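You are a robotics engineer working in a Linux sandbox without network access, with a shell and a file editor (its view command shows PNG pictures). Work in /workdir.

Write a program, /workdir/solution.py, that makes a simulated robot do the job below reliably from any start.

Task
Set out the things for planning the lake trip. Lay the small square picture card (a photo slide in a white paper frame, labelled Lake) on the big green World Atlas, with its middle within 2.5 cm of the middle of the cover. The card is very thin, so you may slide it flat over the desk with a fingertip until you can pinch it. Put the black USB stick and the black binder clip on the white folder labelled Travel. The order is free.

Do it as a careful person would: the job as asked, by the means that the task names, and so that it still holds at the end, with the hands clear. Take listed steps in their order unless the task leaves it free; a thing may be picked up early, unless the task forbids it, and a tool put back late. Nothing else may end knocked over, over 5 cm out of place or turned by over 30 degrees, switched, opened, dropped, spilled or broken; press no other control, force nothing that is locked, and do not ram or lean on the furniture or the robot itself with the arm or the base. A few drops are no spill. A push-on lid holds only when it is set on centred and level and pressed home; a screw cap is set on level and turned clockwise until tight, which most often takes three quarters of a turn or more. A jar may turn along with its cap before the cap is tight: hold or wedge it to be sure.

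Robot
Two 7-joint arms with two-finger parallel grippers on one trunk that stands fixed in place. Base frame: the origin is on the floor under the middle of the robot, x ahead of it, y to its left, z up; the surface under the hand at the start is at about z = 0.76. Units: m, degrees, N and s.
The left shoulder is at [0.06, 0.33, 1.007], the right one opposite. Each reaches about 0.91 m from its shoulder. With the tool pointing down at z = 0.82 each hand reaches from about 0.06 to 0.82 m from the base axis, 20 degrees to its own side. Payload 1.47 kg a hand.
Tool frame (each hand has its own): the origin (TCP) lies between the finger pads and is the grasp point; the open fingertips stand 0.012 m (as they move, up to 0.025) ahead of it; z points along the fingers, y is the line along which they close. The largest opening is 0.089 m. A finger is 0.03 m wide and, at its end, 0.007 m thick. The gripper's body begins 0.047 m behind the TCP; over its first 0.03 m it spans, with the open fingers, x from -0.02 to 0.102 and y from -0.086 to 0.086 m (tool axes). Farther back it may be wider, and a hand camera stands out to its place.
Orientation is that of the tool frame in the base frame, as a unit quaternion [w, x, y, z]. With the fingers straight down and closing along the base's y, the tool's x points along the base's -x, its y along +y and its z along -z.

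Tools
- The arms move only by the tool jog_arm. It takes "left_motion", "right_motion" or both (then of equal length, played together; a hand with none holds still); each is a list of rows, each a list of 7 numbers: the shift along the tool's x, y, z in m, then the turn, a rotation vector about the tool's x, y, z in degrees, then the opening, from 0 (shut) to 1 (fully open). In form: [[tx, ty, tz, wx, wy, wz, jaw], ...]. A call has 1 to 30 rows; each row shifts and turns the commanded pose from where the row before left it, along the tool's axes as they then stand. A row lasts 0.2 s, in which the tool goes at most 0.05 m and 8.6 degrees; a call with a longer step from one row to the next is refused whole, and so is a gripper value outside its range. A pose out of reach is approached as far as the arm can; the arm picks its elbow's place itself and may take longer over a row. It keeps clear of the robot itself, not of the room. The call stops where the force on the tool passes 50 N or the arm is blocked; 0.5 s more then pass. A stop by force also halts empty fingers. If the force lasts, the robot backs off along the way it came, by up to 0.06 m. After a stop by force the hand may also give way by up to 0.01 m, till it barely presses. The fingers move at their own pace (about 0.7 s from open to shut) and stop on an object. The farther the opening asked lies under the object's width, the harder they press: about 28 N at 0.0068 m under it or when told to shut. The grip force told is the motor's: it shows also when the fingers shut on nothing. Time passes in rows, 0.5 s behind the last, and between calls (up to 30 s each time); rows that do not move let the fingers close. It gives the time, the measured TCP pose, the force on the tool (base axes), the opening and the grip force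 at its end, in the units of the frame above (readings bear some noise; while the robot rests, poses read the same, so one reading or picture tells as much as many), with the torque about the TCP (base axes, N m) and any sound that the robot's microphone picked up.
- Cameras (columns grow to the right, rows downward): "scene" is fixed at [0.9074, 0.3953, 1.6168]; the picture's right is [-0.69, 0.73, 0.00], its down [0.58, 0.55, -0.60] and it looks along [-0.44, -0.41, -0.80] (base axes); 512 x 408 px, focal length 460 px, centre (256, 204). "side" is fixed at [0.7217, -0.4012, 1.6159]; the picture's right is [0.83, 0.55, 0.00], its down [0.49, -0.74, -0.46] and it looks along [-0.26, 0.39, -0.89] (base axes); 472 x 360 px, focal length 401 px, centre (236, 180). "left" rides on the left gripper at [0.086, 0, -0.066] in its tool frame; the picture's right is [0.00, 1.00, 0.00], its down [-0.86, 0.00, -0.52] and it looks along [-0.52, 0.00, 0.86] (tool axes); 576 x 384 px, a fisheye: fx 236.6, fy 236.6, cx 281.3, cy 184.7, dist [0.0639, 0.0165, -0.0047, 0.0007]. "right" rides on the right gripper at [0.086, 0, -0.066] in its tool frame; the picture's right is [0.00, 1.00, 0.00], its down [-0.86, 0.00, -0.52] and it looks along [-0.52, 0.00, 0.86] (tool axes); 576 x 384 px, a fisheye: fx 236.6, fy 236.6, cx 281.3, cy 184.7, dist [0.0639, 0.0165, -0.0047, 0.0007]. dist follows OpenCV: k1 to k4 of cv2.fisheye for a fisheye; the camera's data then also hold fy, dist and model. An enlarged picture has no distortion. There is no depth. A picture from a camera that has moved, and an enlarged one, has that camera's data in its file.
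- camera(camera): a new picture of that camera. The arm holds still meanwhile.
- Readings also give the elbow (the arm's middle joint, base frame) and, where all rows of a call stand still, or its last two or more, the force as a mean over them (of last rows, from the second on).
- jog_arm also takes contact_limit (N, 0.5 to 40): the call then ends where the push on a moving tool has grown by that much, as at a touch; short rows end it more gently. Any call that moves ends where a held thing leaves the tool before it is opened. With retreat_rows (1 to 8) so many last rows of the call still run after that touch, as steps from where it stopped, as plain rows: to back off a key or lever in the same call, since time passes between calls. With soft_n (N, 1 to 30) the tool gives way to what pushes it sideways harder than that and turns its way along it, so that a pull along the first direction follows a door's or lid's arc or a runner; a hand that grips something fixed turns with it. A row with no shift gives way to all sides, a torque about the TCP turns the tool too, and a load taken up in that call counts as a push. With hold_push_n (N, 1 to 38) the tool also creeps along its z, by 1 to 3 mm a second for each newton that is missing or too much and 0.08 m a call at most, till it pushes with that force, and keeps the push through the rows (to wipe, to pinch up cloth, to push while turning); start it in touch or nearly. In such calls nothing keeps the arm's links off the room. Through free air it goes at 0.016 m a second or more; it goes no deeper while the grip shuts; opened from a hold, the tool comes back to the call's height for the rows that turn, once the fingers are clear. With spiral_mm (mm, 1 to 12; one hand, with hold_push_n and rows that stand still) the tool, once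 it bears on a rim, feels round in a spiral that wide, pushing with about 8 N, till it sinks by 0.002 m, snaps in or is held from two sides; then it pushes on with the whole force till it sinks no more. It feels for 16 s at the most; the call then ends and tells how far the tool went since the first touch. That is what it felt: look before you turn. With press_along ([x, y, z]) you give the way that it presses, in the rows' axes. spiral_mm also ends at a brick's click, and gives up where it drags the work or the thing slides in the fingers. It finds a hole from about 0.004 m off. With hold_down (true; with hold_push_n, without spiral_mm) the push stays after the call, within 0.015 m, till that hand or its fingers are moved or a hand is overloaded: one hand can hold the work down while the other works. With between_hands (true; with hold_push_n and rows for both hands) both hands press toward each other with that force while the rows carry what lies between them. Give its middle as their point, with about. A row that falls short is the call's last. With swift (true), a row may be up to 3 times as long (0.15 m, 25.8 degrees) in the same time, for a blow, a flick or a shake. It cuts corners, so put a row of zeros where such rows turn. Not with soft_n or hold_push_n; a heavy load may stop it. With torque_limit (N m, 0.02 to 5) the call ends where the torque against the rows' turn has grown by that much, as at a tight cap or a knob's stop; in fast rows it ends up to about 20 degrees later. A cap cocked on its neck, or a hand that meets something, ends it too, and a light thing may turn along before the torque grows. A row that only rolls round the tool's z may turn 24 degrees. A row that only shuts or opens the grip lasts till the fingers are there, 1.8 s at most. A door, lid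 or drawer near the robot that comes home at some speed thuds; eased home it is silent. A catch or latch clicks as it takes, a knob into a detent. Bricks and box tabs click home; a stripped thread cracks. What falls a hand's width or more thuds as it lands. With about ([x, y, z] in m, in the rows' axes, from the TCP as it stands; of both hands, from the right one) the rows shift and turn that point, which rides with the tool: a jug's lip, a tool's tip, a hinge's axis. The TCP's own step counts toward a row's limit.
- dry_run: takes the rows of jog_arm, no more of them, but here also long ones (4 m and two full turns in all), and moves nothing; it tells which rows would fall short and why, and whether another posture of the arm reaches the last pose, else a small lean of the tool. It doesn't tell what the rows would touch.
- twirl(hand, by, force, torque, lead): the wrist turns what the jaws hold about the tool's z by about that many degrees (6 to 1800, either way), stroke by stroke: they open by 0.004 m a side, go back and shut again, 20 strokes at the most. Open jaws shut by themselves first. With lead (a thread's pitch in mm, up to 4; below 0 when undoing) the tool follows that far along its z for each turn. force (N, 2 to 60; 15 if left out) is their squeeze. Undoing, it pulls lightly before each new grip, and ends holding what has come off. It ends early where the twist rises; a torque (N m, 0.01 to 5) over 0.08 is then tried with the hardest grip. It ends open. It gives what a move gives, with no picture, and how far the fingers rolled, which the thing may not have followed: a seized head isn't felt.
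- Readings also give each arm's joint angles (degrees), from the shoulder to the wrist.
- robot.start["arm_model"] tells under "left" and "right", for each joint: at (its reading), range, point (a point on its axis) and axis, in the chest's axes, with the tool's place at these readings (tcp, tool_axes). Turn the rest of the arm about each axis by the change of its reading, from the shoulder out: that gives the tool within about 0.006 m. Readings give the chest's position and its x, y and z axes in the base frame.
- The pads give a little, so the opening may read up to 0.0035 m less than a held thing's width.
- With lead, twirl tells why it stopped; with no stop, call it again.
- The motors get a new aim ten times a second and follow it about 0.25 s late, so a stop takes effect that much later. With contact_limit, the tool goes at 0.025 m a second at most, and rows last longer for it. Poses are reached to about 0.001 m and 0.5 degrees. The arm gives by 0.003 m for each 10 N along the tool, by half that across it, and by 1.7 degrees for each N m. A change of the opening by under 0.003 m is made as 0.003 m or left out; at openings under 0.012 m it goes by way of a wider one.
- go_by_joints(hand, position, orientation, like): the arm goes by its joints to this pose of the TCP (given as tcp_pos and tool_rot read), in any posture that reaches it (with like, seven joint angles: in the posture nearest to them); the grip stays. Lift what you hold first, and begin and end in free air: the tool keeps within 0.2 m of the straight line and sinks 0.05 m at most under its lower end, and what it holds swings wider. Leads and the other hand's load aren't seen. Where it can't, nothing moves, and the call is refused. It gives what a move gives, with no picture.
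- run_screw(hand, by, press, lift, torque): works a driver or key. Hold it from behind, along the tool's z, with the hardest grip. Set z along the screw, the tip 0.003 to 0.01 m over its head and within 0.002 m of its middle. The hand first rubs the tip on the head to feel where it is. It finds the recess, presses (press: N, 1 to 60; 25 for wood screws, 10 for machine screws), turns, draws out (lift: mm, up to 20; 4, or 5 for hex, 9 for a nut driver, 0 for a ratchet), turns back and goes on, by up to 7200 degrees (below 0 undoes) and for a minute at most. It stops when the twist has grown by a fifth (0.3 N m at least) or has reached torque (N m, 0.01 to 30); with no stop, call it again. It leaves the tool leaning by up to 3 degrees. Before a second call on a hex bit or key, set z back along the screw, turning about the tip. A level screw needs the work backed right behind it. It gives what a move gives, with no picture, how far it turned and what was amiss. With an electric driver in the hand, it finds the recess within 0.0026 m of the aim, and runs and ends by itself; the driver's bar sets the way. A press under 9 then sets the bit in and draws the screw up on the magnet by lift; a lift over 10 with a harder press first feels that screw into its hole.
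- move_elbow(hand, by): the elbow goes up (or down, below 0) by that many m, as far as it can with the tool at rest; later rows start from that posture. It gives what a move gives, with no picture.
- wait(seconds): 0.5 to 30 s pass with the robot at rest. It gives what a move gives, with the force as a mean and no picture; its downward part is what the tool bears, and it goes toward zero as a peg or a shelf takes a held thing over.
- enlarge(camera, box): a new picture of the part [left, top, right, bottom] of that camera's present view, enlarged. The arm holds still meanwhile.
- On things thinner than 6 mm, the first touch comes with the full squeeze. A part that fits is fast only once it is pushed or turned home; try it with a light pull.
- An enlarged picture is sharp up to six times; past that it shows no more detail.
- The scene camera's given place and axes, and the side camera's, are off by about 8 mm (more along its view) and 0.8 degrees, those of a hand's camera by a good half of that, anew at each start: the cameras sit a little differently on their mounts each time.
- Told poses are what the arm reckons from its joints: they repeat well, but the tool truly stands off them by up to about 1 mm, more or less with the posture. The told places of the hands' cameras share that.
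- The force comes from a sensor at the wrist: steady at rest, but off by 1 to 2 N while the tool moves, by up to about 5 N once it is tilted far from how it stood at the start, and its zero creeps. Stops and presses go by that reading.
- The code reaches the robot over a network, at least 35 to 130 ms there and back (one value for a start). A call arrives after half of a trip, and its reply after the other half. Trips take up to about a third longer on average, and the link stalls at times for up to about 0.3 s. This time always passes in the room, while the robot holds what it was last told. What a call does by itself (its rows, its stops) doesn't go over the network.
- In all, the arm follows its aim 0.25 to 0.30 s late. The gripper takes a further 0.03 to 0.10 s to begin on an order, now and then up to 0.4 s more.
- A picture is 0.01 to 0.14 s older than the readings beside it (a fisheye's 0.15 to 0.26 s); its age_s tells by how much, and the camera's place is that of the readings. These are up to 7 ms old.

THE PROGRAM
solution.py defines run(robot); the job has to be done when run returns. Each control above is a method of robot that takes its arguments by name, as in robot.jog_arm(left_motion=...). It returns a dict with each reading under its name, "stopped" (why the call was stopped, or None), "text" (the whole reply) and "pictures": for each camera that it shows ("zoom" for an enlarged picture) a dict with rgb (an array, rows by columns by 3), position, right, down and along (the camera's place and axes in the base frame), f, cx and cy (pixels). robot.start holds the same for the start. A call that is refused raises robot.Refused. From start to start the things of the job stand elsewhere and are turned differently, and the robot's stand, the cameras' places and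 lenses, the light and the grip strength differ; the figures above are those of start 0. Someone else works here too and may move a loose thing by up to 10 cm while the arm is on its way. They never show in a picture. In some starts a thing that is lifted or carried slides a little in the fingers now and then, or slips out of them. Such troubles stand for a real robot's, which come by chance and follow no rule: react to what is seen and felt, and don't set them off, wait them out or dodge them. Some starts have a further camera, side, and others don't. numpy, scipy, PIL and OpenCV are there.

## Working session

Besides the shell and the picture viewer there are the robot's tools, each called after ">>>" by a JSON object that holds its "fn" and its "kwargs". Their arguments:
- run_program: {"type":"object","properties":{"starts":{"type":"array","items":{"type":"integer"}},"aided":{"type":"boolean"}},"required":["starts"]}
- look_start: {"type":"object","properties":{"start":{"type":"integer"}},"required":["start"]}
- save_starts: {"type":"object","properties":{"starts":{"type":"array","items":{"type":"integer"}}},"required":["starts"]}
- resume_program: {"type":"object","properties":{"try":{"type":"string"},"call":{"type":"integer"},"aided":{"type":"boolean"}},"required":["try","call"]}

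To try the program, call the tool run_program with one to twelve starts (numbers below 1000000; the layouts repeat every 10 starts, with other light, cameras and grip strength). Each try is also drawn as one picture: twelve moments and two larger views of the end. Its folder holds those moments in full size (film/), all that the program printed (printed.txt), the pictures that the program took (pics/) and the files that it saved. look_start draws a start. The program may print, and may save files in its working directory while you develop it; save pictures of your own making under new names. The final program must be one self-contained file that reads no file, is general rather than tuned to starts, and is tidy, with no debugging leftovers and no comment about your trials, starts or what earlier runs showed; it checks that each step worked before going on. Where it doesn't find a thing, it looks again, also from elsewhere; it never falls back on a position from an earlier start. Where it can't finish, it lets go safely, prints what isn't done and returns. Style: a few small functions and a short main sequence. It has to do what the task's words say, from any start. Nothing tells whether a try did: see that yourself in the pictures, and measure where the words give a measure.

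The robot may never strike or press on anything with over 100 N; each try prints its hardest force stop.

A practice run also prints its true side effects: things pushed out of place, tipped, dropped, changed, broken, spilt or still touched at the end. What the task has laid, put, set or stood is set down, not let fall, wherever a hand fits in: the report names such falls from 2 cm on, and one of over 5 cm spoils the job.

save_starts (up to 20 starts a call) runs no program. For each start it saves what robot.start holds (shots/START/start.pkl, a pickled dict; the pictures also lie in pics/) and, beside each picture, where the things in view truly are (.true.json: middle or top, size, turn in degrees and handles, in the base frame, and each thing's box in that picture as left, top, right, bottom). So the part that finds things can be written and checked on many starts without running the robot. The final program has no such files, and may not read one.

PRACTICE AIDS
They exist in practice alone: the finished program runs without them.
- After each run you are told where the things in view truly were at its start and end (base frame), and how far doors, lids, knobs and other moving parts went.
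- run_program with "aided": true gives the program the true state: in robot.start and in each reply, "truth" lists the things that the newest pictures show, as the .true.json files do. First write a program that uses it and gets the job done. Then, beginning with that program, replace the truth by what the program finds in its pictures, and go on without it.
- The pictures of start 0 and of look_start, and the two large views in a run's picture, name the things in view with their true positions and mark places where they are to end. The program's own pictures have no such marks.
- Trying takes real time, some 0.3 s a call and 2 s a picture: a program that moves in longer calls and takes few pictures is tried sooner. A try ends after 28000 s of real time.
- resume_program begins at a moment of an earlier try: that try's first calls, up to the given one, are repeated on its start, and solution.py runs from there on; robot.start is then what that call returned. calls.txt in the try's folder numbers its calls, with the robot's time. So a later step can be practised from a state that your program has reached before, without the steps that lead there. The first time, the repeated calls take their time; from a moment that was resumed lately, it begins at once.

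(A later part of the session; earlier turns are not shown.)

>>> {"fn": "run_program", "kwargs": {"starts": [50,51,52,53,54,55,56,57,58,59], "aided": false}}

```text
start 50: the program ran to its end; ended at 313 s after 169 calls; force stops 0; side effects: none; picture: runs/017_start50/film.png
truly, at the start (base frame, m): photo slide middle [0.481, 0.04, 0.761], turned -89.0 degrees; book middle [0.47, -0.17, 0.777], turned -90.0 degrees; usb stick middle [0.66, -0.258, 0.764], turned -61.0 degrees; file folder middle [0.7, 0.252, 0.798], turned 58.0 degrees; binder clip middle [0.684, -0.181, 0.768], turned -128.0 degrees; stapled report middle [0.65, 0.27, 0.773], turned -70.0 degrees; file folder middle [0.62, 0.3, 0.764], turned -30.0 degrees; file folder middle [0.66, 0.276, 0.781], turned 14.0 degrees; stapled report middle [0.69, 0.27, 0.79], turned -30.0 degrees; lid middle [0.725, -0.02, 0.844], turned -90.0 degrees; letter middle [0.56, -0.495, 0.787], its own corners [[0.423, -0.418, 0.79], [0.451, -0.605, 0.77], [0.697, -0.572, 0.789], [0.668, -0.385, 0.766]], 100% lying open; stapled manual middle [0.575, -0.46, 0.763], turned -82.0 degrees; lid middle [0.69, -0.08, 0.799], turned -90.0 degrees; vitamin bottle middle [0.725, -0.02, 0.804], turned -90.0 degrees; monitor middle [0.85, -0.265, 0.975], turned -88.0 degrees; lid middle [0.82, 0.04, 0.879], turned -90.0 degrees
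truly, at the end (base frame, m): photo slide middle [0.461, -0.171, 0.796], turned -129.0 degrees; book middle [0.47, -0.17, 0.777], turned -90.0 degrees; usb stick middle [0.699, 0.298, 0.807], turned 27.0 degrees; file folder middle [0.7, 0.252, 0.798], turned 58.0 degrees; binder clip middle [0.708, 0.22, 0.811], turned -70.0 degrees; letter middle [0.56, -0.495, 0.787], its own corners [[0.423, -0.418, 0.79], [0.451, -0.605, 0.77], [0.697, -0.572, 0.789], [0.668, -0.385, 0.766]], 100% lying open; stapled manual middle [0.575, -0.46, 0.763], turned -82.0 degrees; keyboard middle [0.595, -0.575, 0.778], turned -52.0 degrees; file folder middle [0.62, 0.3, 0.764], turned -30.0 degrees; file folder middle [0.66, 0.276, 0.781], turned 14.0 degrees; stapled report middle [0.65, 0.27, 0.773], turned -70.0 degrees; keyboard enter key middle [0.635, -0.622, 0.786], slid to -0.0 (shut 0.0, open 0.003); stapled report middle [0.69, 0.27, 0.79], turned -30.0 degrees; legal pad middle [0.52, -0.73, 0.763], turned 10.0 degrees; keyboard print key middle [0.701, -0.613, 0.786], slid to -0.0 (shut 0.0, open 0.003); monitor power key middle [0.811, -0.492, 0.863], slid to -0.0 (shut 0.0, open 0.003)
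truly, parts that move: computer eject key slides from 0 (shut) to 3 (open) mm: -0 at the start, -0 to -0 on the way, -0 at the end; computer backup key slides from 0 (shut) to 3 (open) mm: -0 at the start, -0 to -0 on the way, -0 at the end; computer power key slides from 0 (shut) to 3 (open) mm: -0 at the start, -0 to -0 on the way, -0 at the end; disc tray slides from 0 (shut) to 140 (open) mm: 0 at the start, 0 to 0 on the way, 0 at the end; keyboard enter key slides from 0 (shut) to 3 (open) mm: -0 at the start, -0 to -0 on the way, -0 at the end; keyboard print key slides from 0 (shut) to 3 (open) mm: -0 at the start, -0 to -0 on the way, -0 at the end; telephone talk key slides from 0 (shut) to 3 (open) mm: -0 at the start, -0 to -0 on the way, -0 at the end; telephone hash key slides from 0 (shut) to 3 (open) mm: -0 at the start, -0 to -0 on the way, -0 at the end
[313.0] Done.

start 51: the program ran to its end; ended at 318 s after 175 calls; force stops 0; side effects: none; picture: runs/017_start51/film.png
truly, at the start (base frame, m): photo slide middle [0.34, 0.181, 0.761], turned -105.0 degrees; book middle [0.42, -0.17, 0.777], turned -90.0 degrees; usb stick middle [0.624, -0.292, 0.764], turned 82.0 degrees; file folder middle [0.65, 0.252, 0.798], turned 58.0 degrees; binder clip middle [0.616, -0.155, 0.768], turned -29.0 degrees; stapled report middle [0.6, 0.27, 0.773], turned -70.0 degrees; file folder middle [0.61, 0.276, 0.781], turned 14.0 degrees; file folder middle [0.57, 0.3, 0.764], turned -30.0 degrees; stapled report middle [0.64, 0.27, 0.79], turned -30.0 degrees; lid middle [0.675, -0.02, 0.844], turned -90.0 degrees; lid middle [0.64, -0.08, 0.799], turned -90.0 degrees; balm jar middle [0.64, -0.08, 0.781], turned -90.0 degrees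; monitor middle [0.8, -0.265, 0.975], turned -88.0 degrees; vitamin bottle middle [0.675, -0.02, 0.804], turned -90.0 degrees; lid middle [0.77, 0.04, 0.879], turned -90.0 degrees; ink bottle middle [0.77, 0.04, 0.821], turned -90.0 degrees
truly, at the end (base frame, m): photo slide middle [0.425, -0.177, 0.796], turned -161.0 degrees; book middle [0.42, -0.17, 0.777], turned -90.0 degrees; usb stick middle [0.653, 0.296, 0.807], turned 26.0 degrees; file folder middle [0.65, 0.252, 0.798], turned 58.0 degrees; binder clip middle [0.663, 0.217, 0.811], turned -72.0 degrees; letter middle [0.51, -0.495, 0.787], its own corners [[0.373, -0.418, 0.79], [0.401, -0.605, 0.77], [0.647, -0.572, 0.789], [0.618, -0.385, 0.766]], 100% lying open; stapled manual middle [0.525, -0.46, 0.763], turned -82.0 degrees; computer eject key middle [0.637, 0.63, 1.003], slid to -0.0 (shut 0.0, open 0.003); keyboard middle [0.545, -0.575, 0.778], turned -52.0 degrees; computer backup key middle [0.637, 0.645, 0.95], slid to -0.0 (shut 0.0, open 0.003); file folder middle [0.57, 0.3, 0.764], turned -30.0 degrees; file folder middle [0.61, 0.276, 0.781], turned 14.0 degrees; stapled report middle [0.6, 0.27, 0.773], turned -70.0 degrees; keyboard enter key middle [0.585, -0.622, 0.786], slid to -0.0 (shut 0.0, open 0.003); stapled report middle [0.64, 0.27, 0.79], turned -30.0 degrees; computer power key middle [0.637, 0.72, 0.95], slid to -0.0 (shut 0.0, open 0.003)
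truly, parts that move: computer eject key slides from 0 (shut) to 3 (open) mm: -0 at the start, -0 to -0 on the way, -0 at the end; computer backup key slides from 0 (shut) to 3 (open) mm: -0 at the start, -0 to -0 on the way, -0 at the end; computer power key slides from 0 (shut) to 3 (open) mm: -0 at the start, -0 to -0 on the way, -0 at the end; keyboard enter key slides from 0 (shut) to 3 (open) mm: -0 at the start, -0 to -0 on the way, -0 at the end; disc tray slides from 0 (shut) to 140 (open) mm: 0 at the start, 0 to 0 on the way, 0 at the end; keyboard print key slides from 0 (shut) to 3 (open) mm: -0 at the start, -0 to -0 on the way, -0 at the end; monitor power key slides from 0 (shut) to 3 (open) mm: -0 at the start, -0 to -0 on the way, -0 at the end; telephone talk key slides from 0 (shut) to 3 (open) mm: -0 at the start, -0 to -0 on the way, -0 at the end
[317.8] Done.

start 52: the program ran to its end; ended at 367 s after 199 calls; force stops 0; side effects: none; picture: runs/017_start52/film.png
truly, at the start (base frame, m): photo slide middle [0.496, 0.021, 0.761], turned 60.0 degrees; book middle [0.42, -0.22, 0.777], turned -90.0 degrees; usb stick middle [0.617, -0.356, 0.764], turned 153.0 degrees; file folder middle [0.65, 0.202, 0.798], turned 58.0 degrees; binder clip middle [0.608, -0.253, 0.768], turned -23.0 degrees; lid middle [0.675, -0.07, 0.844], turned -90.0 degrees; lid middle [0.64, -0.13, 0.799], turned -90.0 degrees; stapled report middle [0.6, 0.22, 0.773], turned -70.0 degrees; file folder middle [0.61, 0.226, 0.781], turned 14.0 degrees; file folder middle [0.57, 0.25, 0.764], turned -30.0 degrees; monitor middle [0.8, -0.315, 0.975], turned -88.0 degrees; stapled report middle [0.64, 0.22, 0.79], turned -30.0 degrees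; balm jar middle [0.64, -0.13, 0.781], turned -90.0 degrees; vitamin bottle middle [0.675, -0.07, 0.804], turned -90.0 degrees; lid middle [0.77, -0.01, 0.879], turned -90.0 degrees; stapled manual middle [0.525, -0.51, 0.763], turned -82.0 degrees
truly, at the end (base frame, m): photo slide middle [0.427, -0.22, 0.796], turned -1.0 degrees; book middle [0.42, -0.22, 0.777], turned -90.0 degrees; usb stick middle [0.644, 0.239, 0.807], turned -159.0 degrees; file folder middle [0.65, 0.202, 0.798], turned 58.0 degrees; binder clip middle [0.666, 0.166, 0.811], turned -76.0 degrees; letter middle [0.51, -0.545, 0.787], its own corners [[0.373, -0.468, 0.79], [0.401, -0.655, 0.77], [0.647, -0.622, 0.789], [0.618, -0.435, 0.766]], 100% lying open; stapled manual middle [0.525, -0.51, 0.763], turned -82.0 degrees; keyboard middle [0.545, -0.625, 0.778], turned -52.0 degrees; file folder middle [0.57, 0.25, 0.764], turned -30.0 degrees; file folder middle [0.61, 0.226, 0.781], turned 14.0 degrees; stapled report middle [0.6, 0.22, 0.773], turned -70.0 degrees; stapled report middle [0.64, 0.22, 0.79], turned -30.0 degrees; monitor middle [0.8, -0.315, 0.975], turned -88.0 degrees; keyboard enter key middle [0.585, -0.672, 0.786], slid to -0.0 (shut 0.0, open 0.003); keyboard print key middle [0.651, -0.663, 0.786], slid to -0.0 (shut 0.0, open 0.003); lid middle [0.64, -0.13, 0.799], turned -90.0 degrees
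truly, parts that move: computer eject key slides from 0 (shut) to 3 (open) mm: -0 at the start, -0 to -0 on the way, -0 at the end; computer backup key slides from 0 (shut) to 3 (open) mm: -0 at the start, -0 to -0 on the way, -0 at the end; computer power key slides from 0 (shut) to 3 (open) mm: -0 at the start, -0 to -0 on the way, -0 at the end; disc tray slides from 0 (shut) to 140 (open) mm: 0 at the start, 0 to 0 on the way, 0 at the end; keyboard enter key slides from 0 (shut) to 3 (open) mm: -0 at the start, -0 to -0 on the way, -0 at the end; keyboard print key slides from 0 (shut) to 3 (open) mm: -0 at the start, -0 to -0 on the way, -0 at the end; telephone talk key slides from 0 (shut) to 3 (open) mm: -0 at the start, -0 to -0 on the way, -0 at the end; telephone hash key slides from 0 (shut) to 3 (open) mm: -0 at the start, -0 to -0 on the way, -0 at the end
[76.7] Trying again: the USB stick is not in the grip
[367.4] Done.

start 53: the program ran to its end; ended at 390 s after 222 calls; force stops 0; side effects: none; picture: runs/017_start53/film.png
truly, at the start (base frame, m): photo slide middle [0.48, 0.011, 0.761], turned -13.0 degrees; book middle [0.47, -0.22, 0.777], turned -90.0 degrees; usb stick middle [0.668, -0.306, 0.764], turned 67.0 degrees; file folder middle [0.7, 0.202, 0.798], turned 58.0 degrees; binder clip middle [0.672, -0.205, 0.768], turned -32.0 degrees; file folder middle [0.62, 0.25, 0.764], turned -30.0 degrees; stapled report middle [0.65, 0.22, 0.773], turned -70.0 degrees; file folder middle [0.66, 0.226, 0.781], turned 14.0 degrees; lid middle [0.69, -0.13, 0.799], turned -90.0 degrees; stapled report middle [0.69, 0.22, 0.79], turned -30.0 degrees; balm jar middle [0.69, -0.13, 0.781], turned -90.0 degrees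; lid middle [0.725, -0.07, 0.844], turned -90.0 degrees; vitamin bottle middle [0.725, -0.07, 0.804], turned -90.0 degrees; stapled manual middle [0.575, -0.51, 0.763], turned -82.0 degrees; monitor middle [0.85, -0.315, 0.975], turned -88.0 degrees; letter middle [0.56, -0.545, 0.787], its own corners [[0.423, -0.468, 0.79], [0.451, -0.655, 0.77], [0.697, -0.622, 0.789], [0.668, -0.435, 0.766]], 100% lying open
truly, at the end (base frame, m): photo slide middle [0.478, -0.22, 0.796], turned -76.0 degrees; book middle [0.47, -0.22, 0.777], turned -90.0 degrees; usb stick middle [0.702, 0.249, 0.807], turned 22.0 degrees; file folder middle [0.7, 0.202, 0.798], turned 58.0 degrees; binder clip middle [0.711, 0.168, 0.811], turned -75.0 degrees; letter middle [0.56, -0.545, 0.787], its own corners [[0.423, -0.468, 0.79], [0.451, -0.655, 0.77], [0.697, -0.622, 0.789], [0.668, -0.435, 0.766]], 100% lying open; stapled manual middle [0.575, -0.51, 0.763], turned -82.0 degrees; computer backup key middle [0.687, 0.595, 0.95], slid to -0.0 (shut 0.0, open 0.003); keyboard middle [0.595, -0.625, 0.778], turned -52.0 degrees; file folder middle [0.62, 0.25, 0.764], turned -30.0 degrees; computer power key middle [0.687, 0.67, 0.95], slid to -0.0 (shut 0.0, open 0.003); file folder middle [0.66, 0.226, 0.781], turned 14.0 degrees; stapled report middle [0.65, 0.22, 0.773], turned -70.0 degrees; keyboard enter key middle [0.635, -0.672, 0.786], slid to -0.0 (shut 0.0, open 0.003); stapled report middle [0.69, 0.22, 0.79], turned -30.0 degrees; monitor middle [0.85, -0.315, 0.975], turned -88.0 degrees
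truly, parts that move: computer eject key slides from 0 (shut) to 3 (open) mm: -0 at the start, -0 to -0 on the way, -0 at the end; computer backup key slides from 0 (shut) to 3 (open) mm: -0 at the start, -0 to -0 on the way, -0 at the end; computer power key slides from 0 (shut) to 3 (open) mm: -0 at the start, -0 to -0 on the way, -0 at the end; disc tray slides from 0 (shut) to 140 (open) mm: 0 at the start, 0 to 0 on the way, 0 at the end; keyboard enter key slides from 0 (shut) to 3 (open) mm: -0 at the start, -0 to -0 on the way, -0 at the end; keyboard print key slides from 0 (shut) to 3 (open) mm: -0 at the start, -0 to -0 on the way, -0 at the end; telephone talk key slides from 0 (shut) to 3 (open) mm: -0 at the start, -0 to -0 on the way, -0 at the end; telephone hash key slides from 0 (shut) to 3 (open) mm: -0 at the start, -0 to -0 on the way, -0 at the end
[91.8] Trying again: the USB stick is not in the grip
[176.6] Trying again: stopped in row 7 (left hand): the held thing left the tool
[389.5] Done.

start 54: the program ran to its end; ended at 326 s after 175 calls; force stops 0; side effects: none; picture: runs/017_start54/film.png
truly, at the start (base frame, m): photo slide middle [0.342, 0.011, 0.761], turned 32.0 degrees; book middle [0.42, -0.22, 0.777], turned -90.0 degrees; usb stick middle [0.62, -0.373, 0.764], turned -175.0 degrees; file folder middle [0.65, 0.202, 0.798], turned 58.0 degrees; binder clip middle [0.623, -0.282, 0.768], turned -156.0 degrees; stapled report middle [0.6, 0.22, 0.773], turned -70.0 degrees; file folder middle [0.61, 0.226, 0.781], turned 14.0 degrees; stapled report middle [0.64, 0.22, 0.79], turned -30.0 degrees; file folder middle [0.57, 0.25, 0.764], turned -30.0 degrees; lid middle [0.675, -0.07, 0.844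], turned -90.0 degrees; vitamin bottle middle [0.675, -0.07, 0.804], turned -90.0 degrees; lid middle [0.77, -0.01, 0.879], turned -90.0 degrees; lid middle [0.64, -0.13, 0.799], turned -90.0 degrees; ink bottle middle [0.77, -0.01, 0.821], turned -90.0 degrees; balm jar middle [0.64, -0.13, 0.781], turned -90.0 degrees; glasses case middle [0.75, -0.13, 0.78], turned -80.0 degrees
truly, at the end (base frame, m): photo slide middle [0.42, -0.219, 0.796], turned -27.0 degrees; book middle [0.42, -0.22, 0.777], turned -90.0 degrees; usb stick middle [0.642, 0.241, 0.807], turned -159.0 degrees; file folder middle [0.65, 0.202, 0.798], turned 58.0 degrees; binder clip middle [0.664, 0.166, 0.811], turned -76.0 degrees; letter middle [0.51, -0.545, 0.787], its own corners [[0.373, -0.468, 0.79], [0.401, -0.655, 0.77], [0.647, -0.622, 0.789], [0.618, -0.435, 0.766]], 100% lying open; computer backup key middle [0.637, 0.595, 0.95], slid to -0.0 (shut 0.0, open 0.003); stapled manual middle [0.525, -0.51, 0.763], turned -82.0 degrees; keyboard middle [0.545, -0.625, 0.778], turned -52.0 degrees; file folder middle [0.57, 0.25, 0.764], turned -30.0 degrees; file folder middle [0.61, 0.226, 0.781], turned 14.0 degrees; stapled report middle [0.6, 0.22, 0.773], turned -70.0 degrees; stapled report middle [0.64, 0.22, 0.79], turned -30.0 degrees; monitor middle [0.8, -0.315, 0.975], turned -88.0 degrees; keyboard enter key middle [0.585, -0.672, 0.786], slid to -0.0 (shut 0.0, open 0.003); keyboard print key middle [0.651, -0.663, 0.786], slid to -0.0 (shut 0.0, open 0.003)
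truly, parts that move: computer backup key slides from 0 (shut) to 3 (open) mm: -0 at the start, -0 to -0 on the way, -0 at the end; keyboard tray slides from 0 (shut) to 280 (open) mm: 0 at the start, 0 to 0 on the way, 0 at the end; keyboard enter key slides from 0 (shut) to 3 (open) mm: -0 at the start, -0 to -0 on the way, -0 at the end; monitor power key slides from 0 (shut) to 3 (open) mm: -0 at the start, -0 to -0 on the way, -0 at the end; computer eject key slides from 0 (shut) to 3 (open) mm: -0 at the start, -0 to -0 on the way, -0 at the end; computer power key slides from 0 (shut) to 3 (open) mm: -0 at the start, -0 to -0 on the way, -0 at the end; disc tray slides from 0 (shut) to 140 (open) mm: 0 at the start, 0 to 0 on the way, 0 at the end; keyboard print key slides from 0 (shut) to 3 (open) mm: -0 at the start, -0 to -0 on the way, -0 at the end
[326.1] Done.

start 55: the program ran to its end; ended at 323 s after 174 calls; force stops 0; side effects: none; picture: runs/017_start55/film.png
truly, at the start (base frame, m): photo slide middle [0.455, 0.007, 0.761], turned 42.0 degrees; book middle [0.42, -0.22, 0.777], turned -90.0 degrees; usb stick middle [0.63, -0.354, 0.764], turned 107.0 degrees; file folder middle [0.65, 0.202, 0.798], turned 58.0 degrees; binder clip middle [0.62, -0.22, 0.768], turned -70.0 degrees; lid middle [0.64, -0.13, 0.799], turned -90.0 degrees; balm jar middle [0.64, -0.13, 0.781], turned -90.0 degrees; stapled manual middle [0.525, -0.51, 0.763], turned -82.0 degrees; monitor middle [0.8, -0.315, 0.975], turned -88.0 degrees; letter middle [0.51, -0.545, 0.787], its own corners [[0.373, -0.468, 0.79], [0.401, -0.655, 0.77], [0.647, -0.622, 0.789], [0.618, -0.435, 0.766]], 100% lying open; keyboard tray middle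 [0.512, -0.193, 0.663], slid to 0.0 (shut 0.0, open 0.28); lid middle [0.675, -0.07, 0.844], turned -90.0 degrees; vitamin bottle middle [0.675, -0.07, 0.804], turned -90.0 degrees; glasses case middle [0.75, -0.13, 0.78], turned -80.0 degrees; stapled report middle [0.6, 0.22, 0.773], turned -70.0 degrees; keyboard middle [0.545, -0.625, 0.778], turned -52.0 degrees
truly, at the end (base frame, m): photo slide middle [0.422, -0.219, 0.796], turned -19.0 degrees; book middle [0.42, -0.22, 0.777], turned -90.0 degrees; usb stick middle [0.64, 0.245, 0.807], turned -158.0 degrees; file folder middle [0.65, 0.202, 0.798], turned 58.0 degrees; binder clip middle [0.66, 0.169, 0.811], turned -76.0 degrees; computer eject key middle [0.637, 0.58, 1.003], slid to -0.0 (shut 0.0, open 0.003); letter middle [0.51, -0.545, 0.787], its own corners [[0.373, -0.468, 0.79], [0.401, -0.655, 0.77], [0.647, -0.622, 0.789], [0.618, -0.435, 0.766]], 100% lying open; computer backup key middle [0.637, 0.595, 0.95], slid to -0.0 (shut 0.0, open 0.003); stapled manual middle [0.525, -0.51, 0.763], turned -82.0 degrees; keyboard middle [0.545, -0.625, 0.778], turned -52.0 degrees; computer power key middle [0.637, 0.67, 0.95], slid to -0.0 (shut 0.0, open 0.003); file folder middle [0.57, 0.25, 0.764], turned -30.0 degrees; disc tray middle [0.695, 0.63, 1.031], slid to 0.0 (shut 0.0, open 0.14); file folder middle [0.61, 0.226, 0.781], turned 14.0 degrees; stapled report middle [0.6, 0.22, 0.773], turned -70.0 degrees; monitor middle [0.8, -0.315, 0.975], turned -88.0 degrees
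truly, parts that move: keyboard tray slides from 0 (shut) to 280 (open) mm: 0 at the start, 0 to 0 on the way, 0 at the end; computer eject key slides from 0 (shut) to 3 (open) mm: -0 at the start, -0 to -0 on the way, -0 at the end; computer backup key slides from 0 (shut) to 3 (open) mm: -0 at the start, -0 to -0 on the way, -0 at the end; computer power key slides from 0 (shut) to 3 (open) mm: -0 at the start, -0 to -0 on the way, -0 at the end; disc tray slides from 0 (shut) to 140 (open) mm: 0 at the start, 0 to 0 on the way, 0 at the end; keyboard enter key slides from 0 (shut) to 3 (open) mm: -0 at the start, -0 to -0 on the way, -0 at the end; keyboard print key slides from 0 (shut) to 3 (open) mm: -0 at the start, -0 to -0 on the way, -0 at the end; telephone talk key slides from 0 (shut) to 3 (open) mm: -0 at the start, -0 to -0 on the way, -0 at the end
[323.1] Done.

start 56: the program ran to its end; ended at 285 s after 169 calls; force stops 0; side effects: none; picture: runs/017_start56/film.png
truly, at the start (base frame, m): photo slide middle [0.496, 0.108, 0.761], turned -125.0 degrees; book middle [0.47, -0.12, 0.777], turned -90.0 degrees; usb stick middle [0.694, -0.144, 0.764], turned -53.0 degrees; file folder middle [0.7, 0.302, 0.798], turned 58.0 degrees; binder clip middle [0.656, 0.07, 0.768], turned -77.0 degrees; file folder middle [0.62, 0.35, 0.764], turned -30.0 degrees; stapled report middle [0.65, 0.32, 0.773], turned -70.0 degrees; file folder middle [0.66, 0.326, 0.781], turned 14.0 degrees; stapled report middle [0.69, 0.32, 0.79], turned -30.0 degrees; lid middle [0.725, 0.03, 0.844], turned -90.0 degrees; vitamin bottle middle [0.725, 0.03, 0.804], turned -90.0 degrees; lid middle [0.82, 0.09, 0.879], turned -90.0 degrees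; lid middle [0.69, -0.03, 0.799], turned -90.0 degrees; balm jar middle [0.69, -0.03, 0.781], turned -90.0 degrees; ink bottle middle [0.82, 0.09, 0.821], turned -90.0 degrees
truly, at the end (base frame, m): photo slide middle [0.476, -0.117, 0.796], turned 174.0 degrees; book middle [0.47, -0.12, 0.777], turned -90.0 degrees; usb stick middle [0.702, 0.348, 0.807], turned 31.0 degrees; file folder middle [0.7, 0.302, 0.798], turned 58.0 degrees; binder clip middle [0.709, 0.271, 0.811], turned -66.0 degrees; letter middle [0.56, -0.445, 0.787], its own corners [[0.423, -0.368, 0.79], [0.451, -0.555, 0.77], [0.697, -0.522, 0.789], [0.668, -0.335, 0.766]], 100% lying open; stapled manual middle [0.575, -0.41, 0.763], turned -82.0 degrees; keyboard middle [0.595, -0.525, 0.778], turned -52.0 degrees; file folder middle [0.62, 0.35, 0.764], turned -30.0 degrees; file folder middle [0.66, 0.326, 0.781], turned 14.0 degrees; stapled report middle [0.65, 0.32, 0.773], turned -70.0 degrees; keyboard enter key middle [0.635, -0.572, 0.786], slid to -0.0 (shut 0.0, open 0.003); stapled report middle [0.69, 0.32, 0.79], turned -30.0 degrees; legal pad middle [0.52, -0.68, 0.763], turned 10.0 degrees; keyboard print key middle [0.701, -0.563, 0.786], slid to -0.0 (shut 0.0, open 0.003); monitor power key middle [0.811, -0.442, 0.863], slid to -0.0 (shut 0.0, open 0.003)
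truly, parts that move: computer eject key slides from 0 (shut) to 3 (open) mm: -0 at the start, -0 to -0 on the way, -0 at the end; computer backup key slides from 0 (shut) to 3 (open) mm: -0 at the start, -0 to -0 on the way, -0 at the end; keyboard enter key slides from 0 (shut) to 3 (open) mm: -0 at the start, -0 to -0 on the way, -0 at the end; keyboard print key slides from 0 (shut) to 3 (open) mm: -0 at the start, -0 to -0 on the way, -0 at the end; telephone talk key slides from 0 (shut) to 3 (open) mm: -0 at the start, -0 to -0 on the way, -0 at the end; telephone erase key slides from 0 (shut) to 3 (open) mm: -0 at the start, -0 to -0 on the way, -0 at the end; telephone play key slides from 0 (shut) to 3 (open) mm: -0 at the start, -0 to -0 on the way, -0 at the end; keyboard tray slides from 0 (shut) to 280 (open) mm: 0 at the start, 0 to 0 on the way, 0 at the end
[284.7] Done.

start 57: the program ran to its end; ended at 345 s after 186 calls; force stops 0; side effects: none; picture: runs/017_start57/film.png
truly, at the start (base frame, m): photo slide middle [0.608, 0.008, 0.761], turned -6.0 degrees; book middle [0.47, -0.22, 0.777], turned -90.0 degrees; usb stick middle [0.709, -0.266, 0.764], turned 78.0 degrees; file folder middle [0.7, 0.202, 0.798], turned 58.0 degrees; binder clip middle [0.672, -0.193, 0.768], turned -124.0 degrees; stapled report middle [0.65, 0.22, 0.773], turned -70.0 degrees; file folder middle [0.62, 0.25, 0.764], turned -30.0 degrees; file folder middle [0.66, 0.226, 0.781], turned 14.0 degrees; stapled report middle [0.69, 0.22, 0.79], turned -30.0 degrees; lid middle [0.69, -0.13, 0.799], turned -90.0 degrees; lid middle [0.725, -0.07, 0.844], turned -90.0 degrees; balm jar middle [0.69, -0.13, 0.781], turned -90.0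 degrees; vitamin bottle middle [0.725, -0.07, 0.804], turned -90.0 degrees; lid middle [0.82, -0.01, 0.879], turned -90.0 degrees; monitor middle [0.85, -0.315, 0.975], turned -88.0 degrees; stapled manual middle [0.575, -0.51, 0.763], turned -82.0 degrees
truly, at the end (base frame, m): photo slide middle [0.475, -0.228, 0.796], turned -65.0 degrees; book middle [0.47, -0.22, 0.777], turned -90.0 degrees; usb stick middle [0.705, 0.245, 0.807], turned 22.0 degrees; file folder middle [0.7, 0.202, 0.798], turned 58.0 degrees; binder clip middle [0.713, 0.166, 0.811], turned -75.0 degrees; letter middle [0.56, -0.545, 0.787], its own corners [[0.423, -0.468, 0.79], [0.451, -0.655, 0.77], [0.697, -0.622, 0.789], [0.668, -0.435, 0.766]], 100% lying open; stapled manual middle [0.575, -0.51, 0.763], turned -82.0 degrees; keyboard middle [0.595, -0.625, 0.778], turned -52.0 degrees; file folder middle [0.62, 0.25, 0.764], turned -30.0 degrees; file folder middle [0.66, 0.226, 0.781], turned 14.0 degrees; stapled report middle [0.65, 0.22, 0.773], turned -70.0 degrees; keyboard enter key middle [0.635, -0.672, 0.786], slid to -0.0 (shut 0.0, open 0.003); stapled report middle [0.69, 0.22, 0.79], turned -30.0 degrees; monitor middle [0.85, -0.315, 0.975], turned -88.0 degrees
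truly, parts that move: computer eject key slides from 0 (shut) to 3 (open) mm: -0 at the start, -0 to -0 on the way, -0 at the end; computer backup key slides from 0 (shut) to 3 (open) mm: -0 at the start, -0 to -0 on the way, -0 at the end; computer power key slides from 0 (shut) to 3 (open) mm: -0 at the start, -0 to -0 on the way, -0 at the end; disc tray slides from 0 (shut) to 140 (open) mm: 0 at the start, 0 to 0 on the way, 0 at the end; keyboard enter key slides from 0 (shut) to 3 (open) mm: -0 at the start, -0 to -0 on the way, -0 at the end; telephone talk key slides from 0 (shut) to 3 (open) mm: -0 at the start, -0 to -0 on the way, -0 at the end; telephone hash key slides from 0 (shut) to 3 (open) mm: -0 at the start, -0 to -0 on the way, -0 at the end; telephone zero key slides from 0 (shut) to 3 (open) mm: -0 at the start, -0 to -0 on the way, -0 at the end
[344.5] Done.

start 58: the program ran to its end; ended at 297 s after 172 calls; force stops 0; side effects: none; picture: runs/017_start58/film.png
truly, at the start (base frame, m): photo slide middle [0.402, 0.008, 0.761], turned -153.0 degrees; book middle [0.47, -0.22, 0.777], turned -90.0 degrees; usb stick middle [0.713, -0.347, 0.764], turned -78.0 degrees; file folder middle [0.7, 0.202, 0.798], turned 58.0 degrees; binder clip middle [0.67, -0.22, 0.768], turned -70.0 degrees; monitor middle [0.85, -0.315, 0.975], turned -88.0 degrees; stapled manual middle [0.575, -0.51, 0.763], turned -82.0 degrees; letter middle [0.56, -0.545, 0.787], its own corners [[0.423, -0.468, 0.79], [0.451, -0.655, 0.77], [0.697, -0.622, 0.789], [0.668, -0.435, 0.766]], 100% lying open; lid middle [0.69, -0.13, 0.799], turned -90.0 degrees; stapled report middle [0.65, 0.22, 0.773], turned -70.0 degrees; file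 folder middle [0.62, 0.25, 0.764], turned -30.0 degrees; file folder middle [0.66, 0.226, 0.781], turned 14.0 degrees; balm jar middle [0.69, -0.13, 0.781], turned -90.0 degrees; stapled report middle [0.69, 0.22, 0.79], turned -30.0 degrees; lid middle [0.725, -0.07, 0.844], turned -90.0 degrees; keyboard middle [0.595, -0.625, 0.778], turned -52.0 degrees
truly, at the end (base frame, m): photo slide middle [0.468, -0.219, 0.796], turned 148.0 degrees; book middle [0.47, -0.22, 0.777], turned -90.0 degrees; usb stick middle [0.702, 0.246, 0.807], turned 22.0 degrees; file folder middle [0.7, 0.202, 0.798], turned 58.0 degrees; binder clip middle [0.711, 0.166, 0.811], turned -75.0 degrees; letter middle [0.56, -0.545, 0.787], its own corners [[0.423, -0.468, 0.79], [0.451, -0.655, 0.77], [0.697, -0.622, 0.789], [0.668, -0.435, 0.766]], 100% lying open; stapled manual middle [0.575, -0.51, 0.763], turned -82.0 degrees; computer backup key middle [0.686, 0.595, 0.95], slid to -0.0 (shut 0.0, open 0.003); keyboard middle [0.595, -0.625, 0.778], turned -52.0 degrees; file folder middle [0.62, 0.25, 0.764], turned -30.0 degrees; computer power key middle [0.686, 0.67, 0.95], slid to -0.0 (shut 0.0, open 0.003); file folder middle [0.66, 0.226, 0.781], turned 14.0 degrees; stapled report middle [0.65, 0.22, 0.773], turned -70.0 degrees; keyboard enter key middle [0.636, -0.672, 0.786], slid to -0.0 (shut 0.0, open 0.003); stapled report middle [0.69, 0.22, 0.79], turned -30.0 degrees; monitor middle [0.85, -0.315, 0.975], turned -88.0 degrees
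truly, parts that move: computer eject key slides from 0 (shut) to 3 (open) mm: -0 at the start, -0 to -0 on the way, -0 at the end; computer backup key slides from 0 (shut) to 3 (open) mm: -0 at the start, -0 to -0 on the way, -0 at the end; monitor power key slides from 0 (shut) to 3 (open) mm: -0 at the start, -0 to -0 on the way, -0 at the end; computer power key slides from 0 (shut) to 3 (open) mm: -0 at the start, -0 to -0 on the way, -0 at the end; keyboard enter key slides from 0 (shut) to 3 (open) mm: -0 at the start, -0 to -0 on the way, -0 at the end; disc tray slides from 0 (shut) to 140 (open) mm: 0 at the start, 0 to 0 on the way, 0 at the end; keyboard print key slides from 0 (shut) to 3 (open) mm: -0 at the start, -0 to -0 on the way, -0 at the end; telephone talk key slides from 0 (shut) to 3 (open) mm: -0 at the start, -0 to -0 on the way, -0 at the end
[297.2] Done.

start 59: the program ran to its end; ended at 332 s after 180 calls; force stops 0; side effects: none; picture: runs/017_start59/film.png
truly, at the start (base frame, m): photo slide middle [0.553, -0.021, 0.761], turned -95.0 degrees; book middle [0.47, -0.22, 0.777], turned -90.0 degrees; usb stick middle [0.714, -0.338, 0.764], turned -78.0 degrees; file folder middle [0.7, 0.202, 0.798], turned 58.0 degrees; binder clip middle [0.67, -0.22, 0.768], turned -70.0 degrees; stapled manual middle [0.575, -0.51, 0.763], turned -82.0 degrees; letter middle [0.56, -0.545, 0.787], its own corners [[0.423, -0.468, 0.79], [0.451, -0.655, 0.77], [0.697, -0.622, 0.789], [0.668, -0.435, 0.766]], 100% lying open; monitor middle [0.85, -0.315, 0.975], turned -88.0 degrees; keyboard middle [0.595, -0.625, 0.778], turned -52.0 degrees; lid middle [0.69, -0.13, 0.799], turned -90.0 degrees; balm jar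 middle [0.69, -0.13, 0.781], turned -90.0 degrees; keyboard enter key middle [0.635, -0.672, 0.786], slid to -0.0 (shut 0.0, open 0.003); lid middle [0.725, -0.07, 0.844], turned -90.0 degrees; keyboard print key middle [0.701, -0.663, 0.786], slid to -0.0 (shut 0.0, open 0.003); vitamin bottle middle [0.725, -0.07, 0.804], turned -90.0 degrees; glasses case middle [0.8, -0.13, 0.78], turned -80.0 degrees
truly, at the end (base frame, m): photo slide middle [0.478, -0.224, 0.796], turned -152.0 degrees; book middle [0.47, -0.22, 0.777], turned -90.0 degrees; usb stick middle [0.703, 0.247, 0.807], turned 22.0 degrees; file folder middle [0.7, 0.202, 0.798], turned 58.0 degrees; binder clip middle [0.71, 0.168, 0.811], turned -75.0 degrees; letter middle [0.56, -0.545, 0.787], its own corners [[0.423, -0.468, 0.79], [0.451, -0.655, 0.77], [0.697, -0.622, 0.789], [0.668, -0.435, 0.766]], 100% lying open; stapled manual middle [0.575, -0.51, 0.763], turned -82.0 degrees; computer backup key middle [0.687, 0.595, 0.95], slid to -0.0 (shut 0.0, open 0.003); keyboard middle [0.595, -0.625, 0.778], turned -52.0 degrees; file folder middle [0.62, 0.25, 0.764], turned -30.0 degrees; computer power key middle [0.687, 0.67, 0.95], slid to -0.0 (shut 0.0, open 0.003); file folder middle [0.66, 0.226, 0.781], turned 14.0 degrees; stapled report middle [0.65, 0.22, 0.773], turned -70.0 degrees; keyboard enter key middle [0.635, -0.672, 0.786], slid to -0.0 (shut 0.0, open 0.003); stapled report middle [0.69, 0.22, 0.79], turned -30.0 degrees; monitor middle [0.85, -0.315, 0.975], turned -88.0 degrees
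truly, parts that move: keyboard enter key slides from 0 (shut) to 3 (open) mm: -0 at the start, -0 to -0 on the way, -0 at the end; keyboard print key slides from 0 (shut) to 3 (open) mm: -0 at the start, -0 to -0 on the way, -0 at the end; computer eject key slides from 0 (shut) to 3 (open) mm: -0 at the start, -0 to -0 on the way, -0 at the end; computer backup key slides from 0 (shut) to 3 (open) mm: -0 at the start, -0 to -0 on the way, -0 at the end; computer power key slides from 0 (shut) to 3 (open) mm: -0 at the start, -0 to -0 on the way, -0 at the end; disc tray slides from 0 (shut) to 140 (open) mm: 0 at the start, 0 to 0 on the way, 0 at the end; telephone talk key slides from 0 (shut) to 3 (open) mm: -0 at the start, -0 to -0 on the way, -0 at the end; telephone hash key slides from 0 (shut) to 3 (open) mm: -0 at the start, -0 to -0 on the way, -0 at the end
[332.2] Done.
```

```bash
cd /workdir; ls runs | tail -11; for s in 52 53; do echo == $s; grep -nE "LOC.*(USB|binder)|black|PRINT|REFUSED|pick|set_down" runs/017_start$s/log.txt | cut -c1-175 | head -48; done
```

```text
016_start7
017_start50
017_start51
017_start52
017_start53
017_start54
017_start55
017_start56
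017_start57
017_start58
017_start59
== 52
25:   LOC pic12 USB stick score=0.70 xy=[ 0.6231 -0.3602] z=0.760 yaw=152
26:   black [-0.17  0.1   0.13]
27:   LOC pic12 binder clip (weak) score=0.36 xy=[ 0.6294 -0.3658] z=0.760 yaw=64
31:   LOC pic13 USB stick score=0.74 xy=[ 0.6242 -0.3599] z=0.760 yaw=153
32:   black [-0.12  0.15  0.14]
33:   LOC pic13 binder clip score=0.42 xy=[ 0.6319 -0.3627] z=0.760 yaw=242
34:47 t=75.4 R touch<pick<advance_to_folder p=[ 0.6234 -0.3615  0.7861] F=[ 0.2 -0.4 -0.5] w=0.0269 q=[-6, 32, 3, 105, -2, 44, -155]
35:48 t=76.7 R grip<pick<advance_to_folder p=[ 0.6233 -0.3616  0.7861] F=[ 0.4 -0.5 -0.4] w=0.0 q=[-6, 32, 3, 105, -2, 44, -155]
36:PRINT Trying again: the USB stick is not in the grip
38:   LOC pic14 USB stick score=0.62 xy=[ 0.6529 -0.328 ] z=0.760 yaw=340
39:   black [-0.19  0.16  0.14]
40:   LOC pic14 binder clip (weak) score=0.37 xy=[ 0.6445 -0.3259] z=0.760 yaw=68
44:   LOC pic15 USB stick score=0.75 xy=[ 0.6669 -0.3347] z=0.760 yaw=153
45:   black [-0.17  0.13  0.12]
46:   LOC pic15 binder clip score=0.40 xy=[ 0.6659 -0.335 ] z=0.760 yaw=244
47:   LOC pic15 binder clip (weak) score=0.37 xy=[ 0.6557 -0.3297] z=0.760 yaw=64
49:   LOC pic16 USB stick score=0.73 xy=[ 0.6648 -0.3336] z=0.760 yaw=154
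50:   black [-0.17  0.17  0.1 ]
51:   LOC pic16 binder clip score=0.41 xy=[ 0.6743 -0.3364] z=0.760 yaw=243
52:   LOC pic16 binder clip score=0.40 xy=[ 0.6575 -0.3304] z=0.760 yaw=67
53:60 t=95.3 R touch<pick<advance_to_folder p=[ 0.6651 -0.3342  0.787 ] F=[ 0.3 -0.1 -0.2] w=0.0269 q=[-5, 39, 5, 93, -4, 49, -152]
54:61 t=96.4 R grip<pick<advance_to_folder p=[ 0.6653 -0.3342  0.787 ] F=[ 0.4 -0.3 -0.2] w=0.0179 q=[-5, 39, 5, 93, -4, 49, -151]
55:62 t=97.8 R move<set_down<advance_to_folder p=[ 0.6645 -0.334   0.8354] F=[ 0.8 -0.3 -1.1] w=0.0179 q=[-4, 34, 4, 92, -3, 55, -152]
56:63 t=101.3 R move<set_down<advance_to_folder p=[ 0.3403 -0.2224  0.8348] F=[ 0.2 -0.4 -0.9] w=0.0179 q=[8, -20, 15, 161, 8, 39, -156]
57:64 t=103.5 R touch<set_down<advance_to_folder p=[ 0.3404 -0.2225  0.8216] F=[ 0.5 -0.3  0.5] w=0.0179 q=[7, -18, 15, 162, 8, 36, -156] STOP stopped in row 8 (right hand): t
58:65 t=104.5 R grip<set_down<advance_to_folder p=[ 0.3404 -0.2226  0.8216] F=[ 0.3 -0.2  0.1] w=0.0339 q=[7, -18, 15, 162, 8, 36, -156]
59:66 t=105.9 R lift<set_down<advance_to_folder p=[ 0.339  -0.223   0.9296] F=[ 0.1 -0.2 -0.8] w=0.0339 q=[9, -33, 11, 153, 7, 60, -156]
62:   LOC pic17 USB stick score=0.77 xy=[ 0.3385 -0.2224] z=0.795 yaw=172
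63:   black [-0.15  0.17  0.15]
64:   LOC pic17 binder clip score=0.42 xy=[ 0.3406 -0.2206] z=0.795 yaw=261
65:   LOC pic17 binder clip score=0.40 xy=[ 0.3305 -0.2227] z=0.795 yaw=81
66:   LOC pic17 binder clip (weak) score=0.31 xy=[ 0.3504 -0.2259] z=0.795 yaw=80
70:   LOC pic18 USB stick score=0.77 xy=[ 0.3382 -0.2227] z=0.795 yaw=171
71:   black [-0.17  0.17  0.21]
72:   LOC pic18 binder clip score=0.42 xy=[ 0.3372 -0.2224] z=0.795 yaw=262
73:   LOC pic18 binder clip (weak) score=0.35 xy=[ 0.348  -0.2248] z=0.795 yaw=84
74:76 t=128.0 L touch<pick<advance_to_folder p=[ 0.3388 -0.2217  0.8213] F=[-0.2 -0.1  0.1] w=0.0269 q=[39, 42, 31, 88, -24, 57, -111]
75:77 t=129.1 L grip<pick<advance_to_folder p=[ 0.3382 -0.2227  0.8215] F=[-0.5 -0.3  0.6] w=0.0179 q=[40, 42, 31, 88, -24, 57, -111]
76:78 t=130.1 L move<set_down<advance_to_folder p=[ 0.3385 -0.222   0.8433] F=[ 0.2  0.  -0.4] w=0.0179 q=[39, 40, 32, 87, -23, 60, -112]
77:79 t=132.8 L move<set_down<advance_to_folder p=[ 0.5298 -0.093   0.845 ] F=[ 0.  -0.4  0.1] w=0.0179 q=[20, 42, 30, 82, -23, 62, -138]
78:80 t=136.6 L move<set_down<advance_to_folder p=[0.6484 0.242  0.845 ] F=[-0.5  0.2 -0.1] w=0.0179 q=[-9, 33, 21, 95, -14, 55, -141]
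79:81 t=138.9 L touch<set_down<advance_to_folder p=[0.649  0.2422 0.8303] F=[-0.1  0.   0.4] w=0.0179 q=[-9, 34, 21, 95, -15, 53, -140] STOP stopped in row 9 (left hand): the 
80:82 t=140.0 L grip<set_down<advance_to_folder p=[0.6489 0.2422 0.8302] F=[-0.2  0.  -0.1] w=0.0339 q=[-9, 34, 21, 95, -15, 53, -140]
81:83 t=141.2 L lift<set_down<advance_to_folder p=[0.6487 0.2427 0.9299] F=[-0.3  0.1 -0.3] w=0.0339 q=[-10, 28, 23, 88, -12, 66, -143]
82:   LOC pic19 USB stick score=0.73 xy=[0.6501 0.2423] z=0.803 yaw=199
83:   black [-0.94  0.28  0.35]
84:   LOC pic19 binder clip score=0.43 xy=[0.6417 0.2385] z=0.803 yaw=293
87:   LOC pic20 binder clip score=0.60 xy=[ 0.6036 -0.2675] z=0.760 yaw=68
== 53
28:   LOC pic13 USB stick score=0.74 xy=[ 0.6657 -0.3121] z=0.760 yaw=67
29:   black [-0.2   0.1   0.17]
30:   LOC pic13 binder clip (weak) score=0.35 xy=[ 0.6615 -0.3142] z=0.760 yaw=156
36:   LOC pic14 USB stick score=0.72 xy=[ 0.665  -0.3128] z=0.760 yaw=67
37:   black [-0.03  0.15  0.24]
38:   LOC pic14 binder clip score=0.40 xy=[ 0.6699 -0.3015] z=0.760 yaw=334
39:   LOC pic14 binder clip score=0.38 xy=[ 0.6629 -0.3177] z=0.760 yaw=156
40:52 t=90.5 R touch<pick<advance_to_folder p=[ 0.6651 -0.3125  0.7867] F=[-0.1 -0.2 -0.2] w=0.0267 q=[-4, 38, 7, 94, -5, 48, 118]
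41:53 t=91.8 R grip<pick<advance_to_folder p=[ 0.6652 -0.3127  0.7867] F=[0.2 0.  0.1] w=0.0119 q=[-4, 38, 6, 94, -6, 48, 118]
42:PRINT Trying again: the USB stick is not in the grip
47:   LOC pic15 USB stick score=0.57 xy=[ 0.6545 -0.3422] z=0.760 yaw=242
48:   black [-0.19  0.1   0.16]
49:   LOC pic15 binder clip (weak) score=0.36 xy=[ 0.6573 -0.3401] z=0.760 yaw=152
53:   LOC pic16 USB stick score=0.75 xy=[ 0.6482 -0.3551] z=0.760 yaw=69
54:   black [-0.1   0.13  0.22]
55:   LOC pic16 binder clip score=0.40 xy=[ 0.645  -0.3624] z=0.760 yaw=156
56:   LOC pic16 binder clip (weak) score=0.35 xy=[ 0.651  -0.3488] z=0.760 yaw=156
58:   LOC pic17 USB stick score=0.71 xy=[ 0.6478 -0.3558] z=0.760 yaw=69
59:   black [-0.08  0.12  0.18]
60:   LOC pic17 binder clip (weak) score=0.37 xy=[ 0.6464 -0.3614] z=0.760 yaw=160
68:   LOC pic18 USB stick score=0.81 xy=[ 0.6597 -0.3551] z=0.760 yaw=69
69:   black [-0.19  0.12  0.18]
70:   LOC pic18 binder clip score=0.43 xy=[ 0.6555 -0.3593] z=0.760 yaw=339
74:   LOC pic19 USB stick score=0.70 xy=[ 0.6594 -0.3551] z=0.760 yaw=68
75:   black [-0.07  0.12  0.22]
76:   LOC pic19 binder clip (weak) score=0.38 xy=[ 0.6566 -0.3614] z=0.760 yaw=340
77:82 t=139.4 R touch<pick<advance_to_folder p=[ 0.6595 -0.3559  0.7872] F=[ 0.2 -0.2  0.1] w=0.0267 q=[-6, 37, 4, 95, -3, 47, 111]
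78:83 t=140.5 R grip<pick<advance_to_folder p=[ 0.6596 -0.3559  0.7875] F=[ 0.3 -0.2  0.3] w=0.0182 q=[-6, 37, 4, 95, -3, 47, 111]
79:84 t=141.9 R move<set_down<advance_to_folder p=[ 0.6594 -0.3561  0.8361] F=[-0.1  0.1  0. ] w=0.0182 q=[-6, 33, 4, 94, -2, 53, 111]
80:85 t=145.1 R move<set_down<advance_to_folder p=[ 0.3895 -0.2195  0.8349] F=[ 0.   0.2 -0.1] w=0.0182 q=[8, -10, 10, 152, 3, 38, 148]
81:86 t=147.2 R touch<set_down<advance_to_folder p=[ 0.3901 -0.219   0.8229] F=[0.  0.  0.4] w=0.0182 q=[8, -8, 11, 153, 2, 35, 148] STOP stopped in row 8 (right hand): the fo
82:87 t=148.2 R grip<set_down<advance_to_folder p=[ 0.3901 -0.2191  0.8228] F=[0. 0. 0.] w=0.034 q=[8, -8, 11, 153, 2, 35, 148]
83:88 t=149.6 R lift<set_down<advance_to_folder p=[ 0.3885 -0.22    0.9294] F=[ 0.4 -0.1 -0.4] w=0.034 q=[8, -22, 10, 145, 4, 57, 146]
86:   LOC pic20 USB stick score=0.79 xy=[ 0.3906 -0.2198] z=0.795 yaw=48
87:   black [-0.13  0.17  0.17]
88:   LOC pic20 binder clip score=0.43 xy=[ 0.3836 -0.2216] z=0.795 yaw=138
92:   LOC pic21 USB stick score=0.75 xy=[ 0.3899 -0.2213] z=0.795 yaw=48
93:   black [-0.17  0.16  0.25]
94:   LOC pic21 binder clip score=0.41 xy=[ 0.386  -0.2255] z=0.795 yaw=138
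95:   LOC pic21 binder clip (weak) score=0.37 xy=[ 0.399  -0.2101] z=0.795 yaw=320
96:98 t=172.7 L touch<pick<advance_to_folder p=[ 0.3901 -0.2213  0.8221] F=[-0.1 -0.2  0.4] w=0.0267 q=[44, 44, 21, 80, -17, 59, -63]
97:99 t=173.8 L grip<pick<advance_to_folder p=[ 0.3894 -0.222   0.8224] F=[ 0.  -0.3  0.9] w=0.0182 q=[44, 44, 21, 80, -17, 59, -63]
98:100 t=174.8 L move<set_down<advance_to_folder p=[ 0.3897 -0.221   0.8434] F=[-0.5  0.   0. ] w=0.0182 q=[44, 43, 21, 79, -16, 61, -64]
99:101 t=176.6 L move<set_down<advance_to_folder p=[ 0.5026 -0.1428  0.8444] F=[-0.4 -0.3  0.4] w=0.0 q=[29, 44, 26, 78, -21, 61, -108] STOP stopped in row 7 (left hand): the 
100:PRINT Trying again: stopped in row 7 (left hand): the held thing left the tool
103:   LOC pic22 USB stick score=0.50 xy=[ 0.532  -0.1635] z=0.795 yaw=181
104:   LOC pic22 USB stick score=0.49 xy=[ 0.4802 -0.1673] z=0.795 yaw=203
105:   LOC pic22 USB stick score=0.48 xy=[ 0.5177 -0.1635] z=0.795 yaw=357
```

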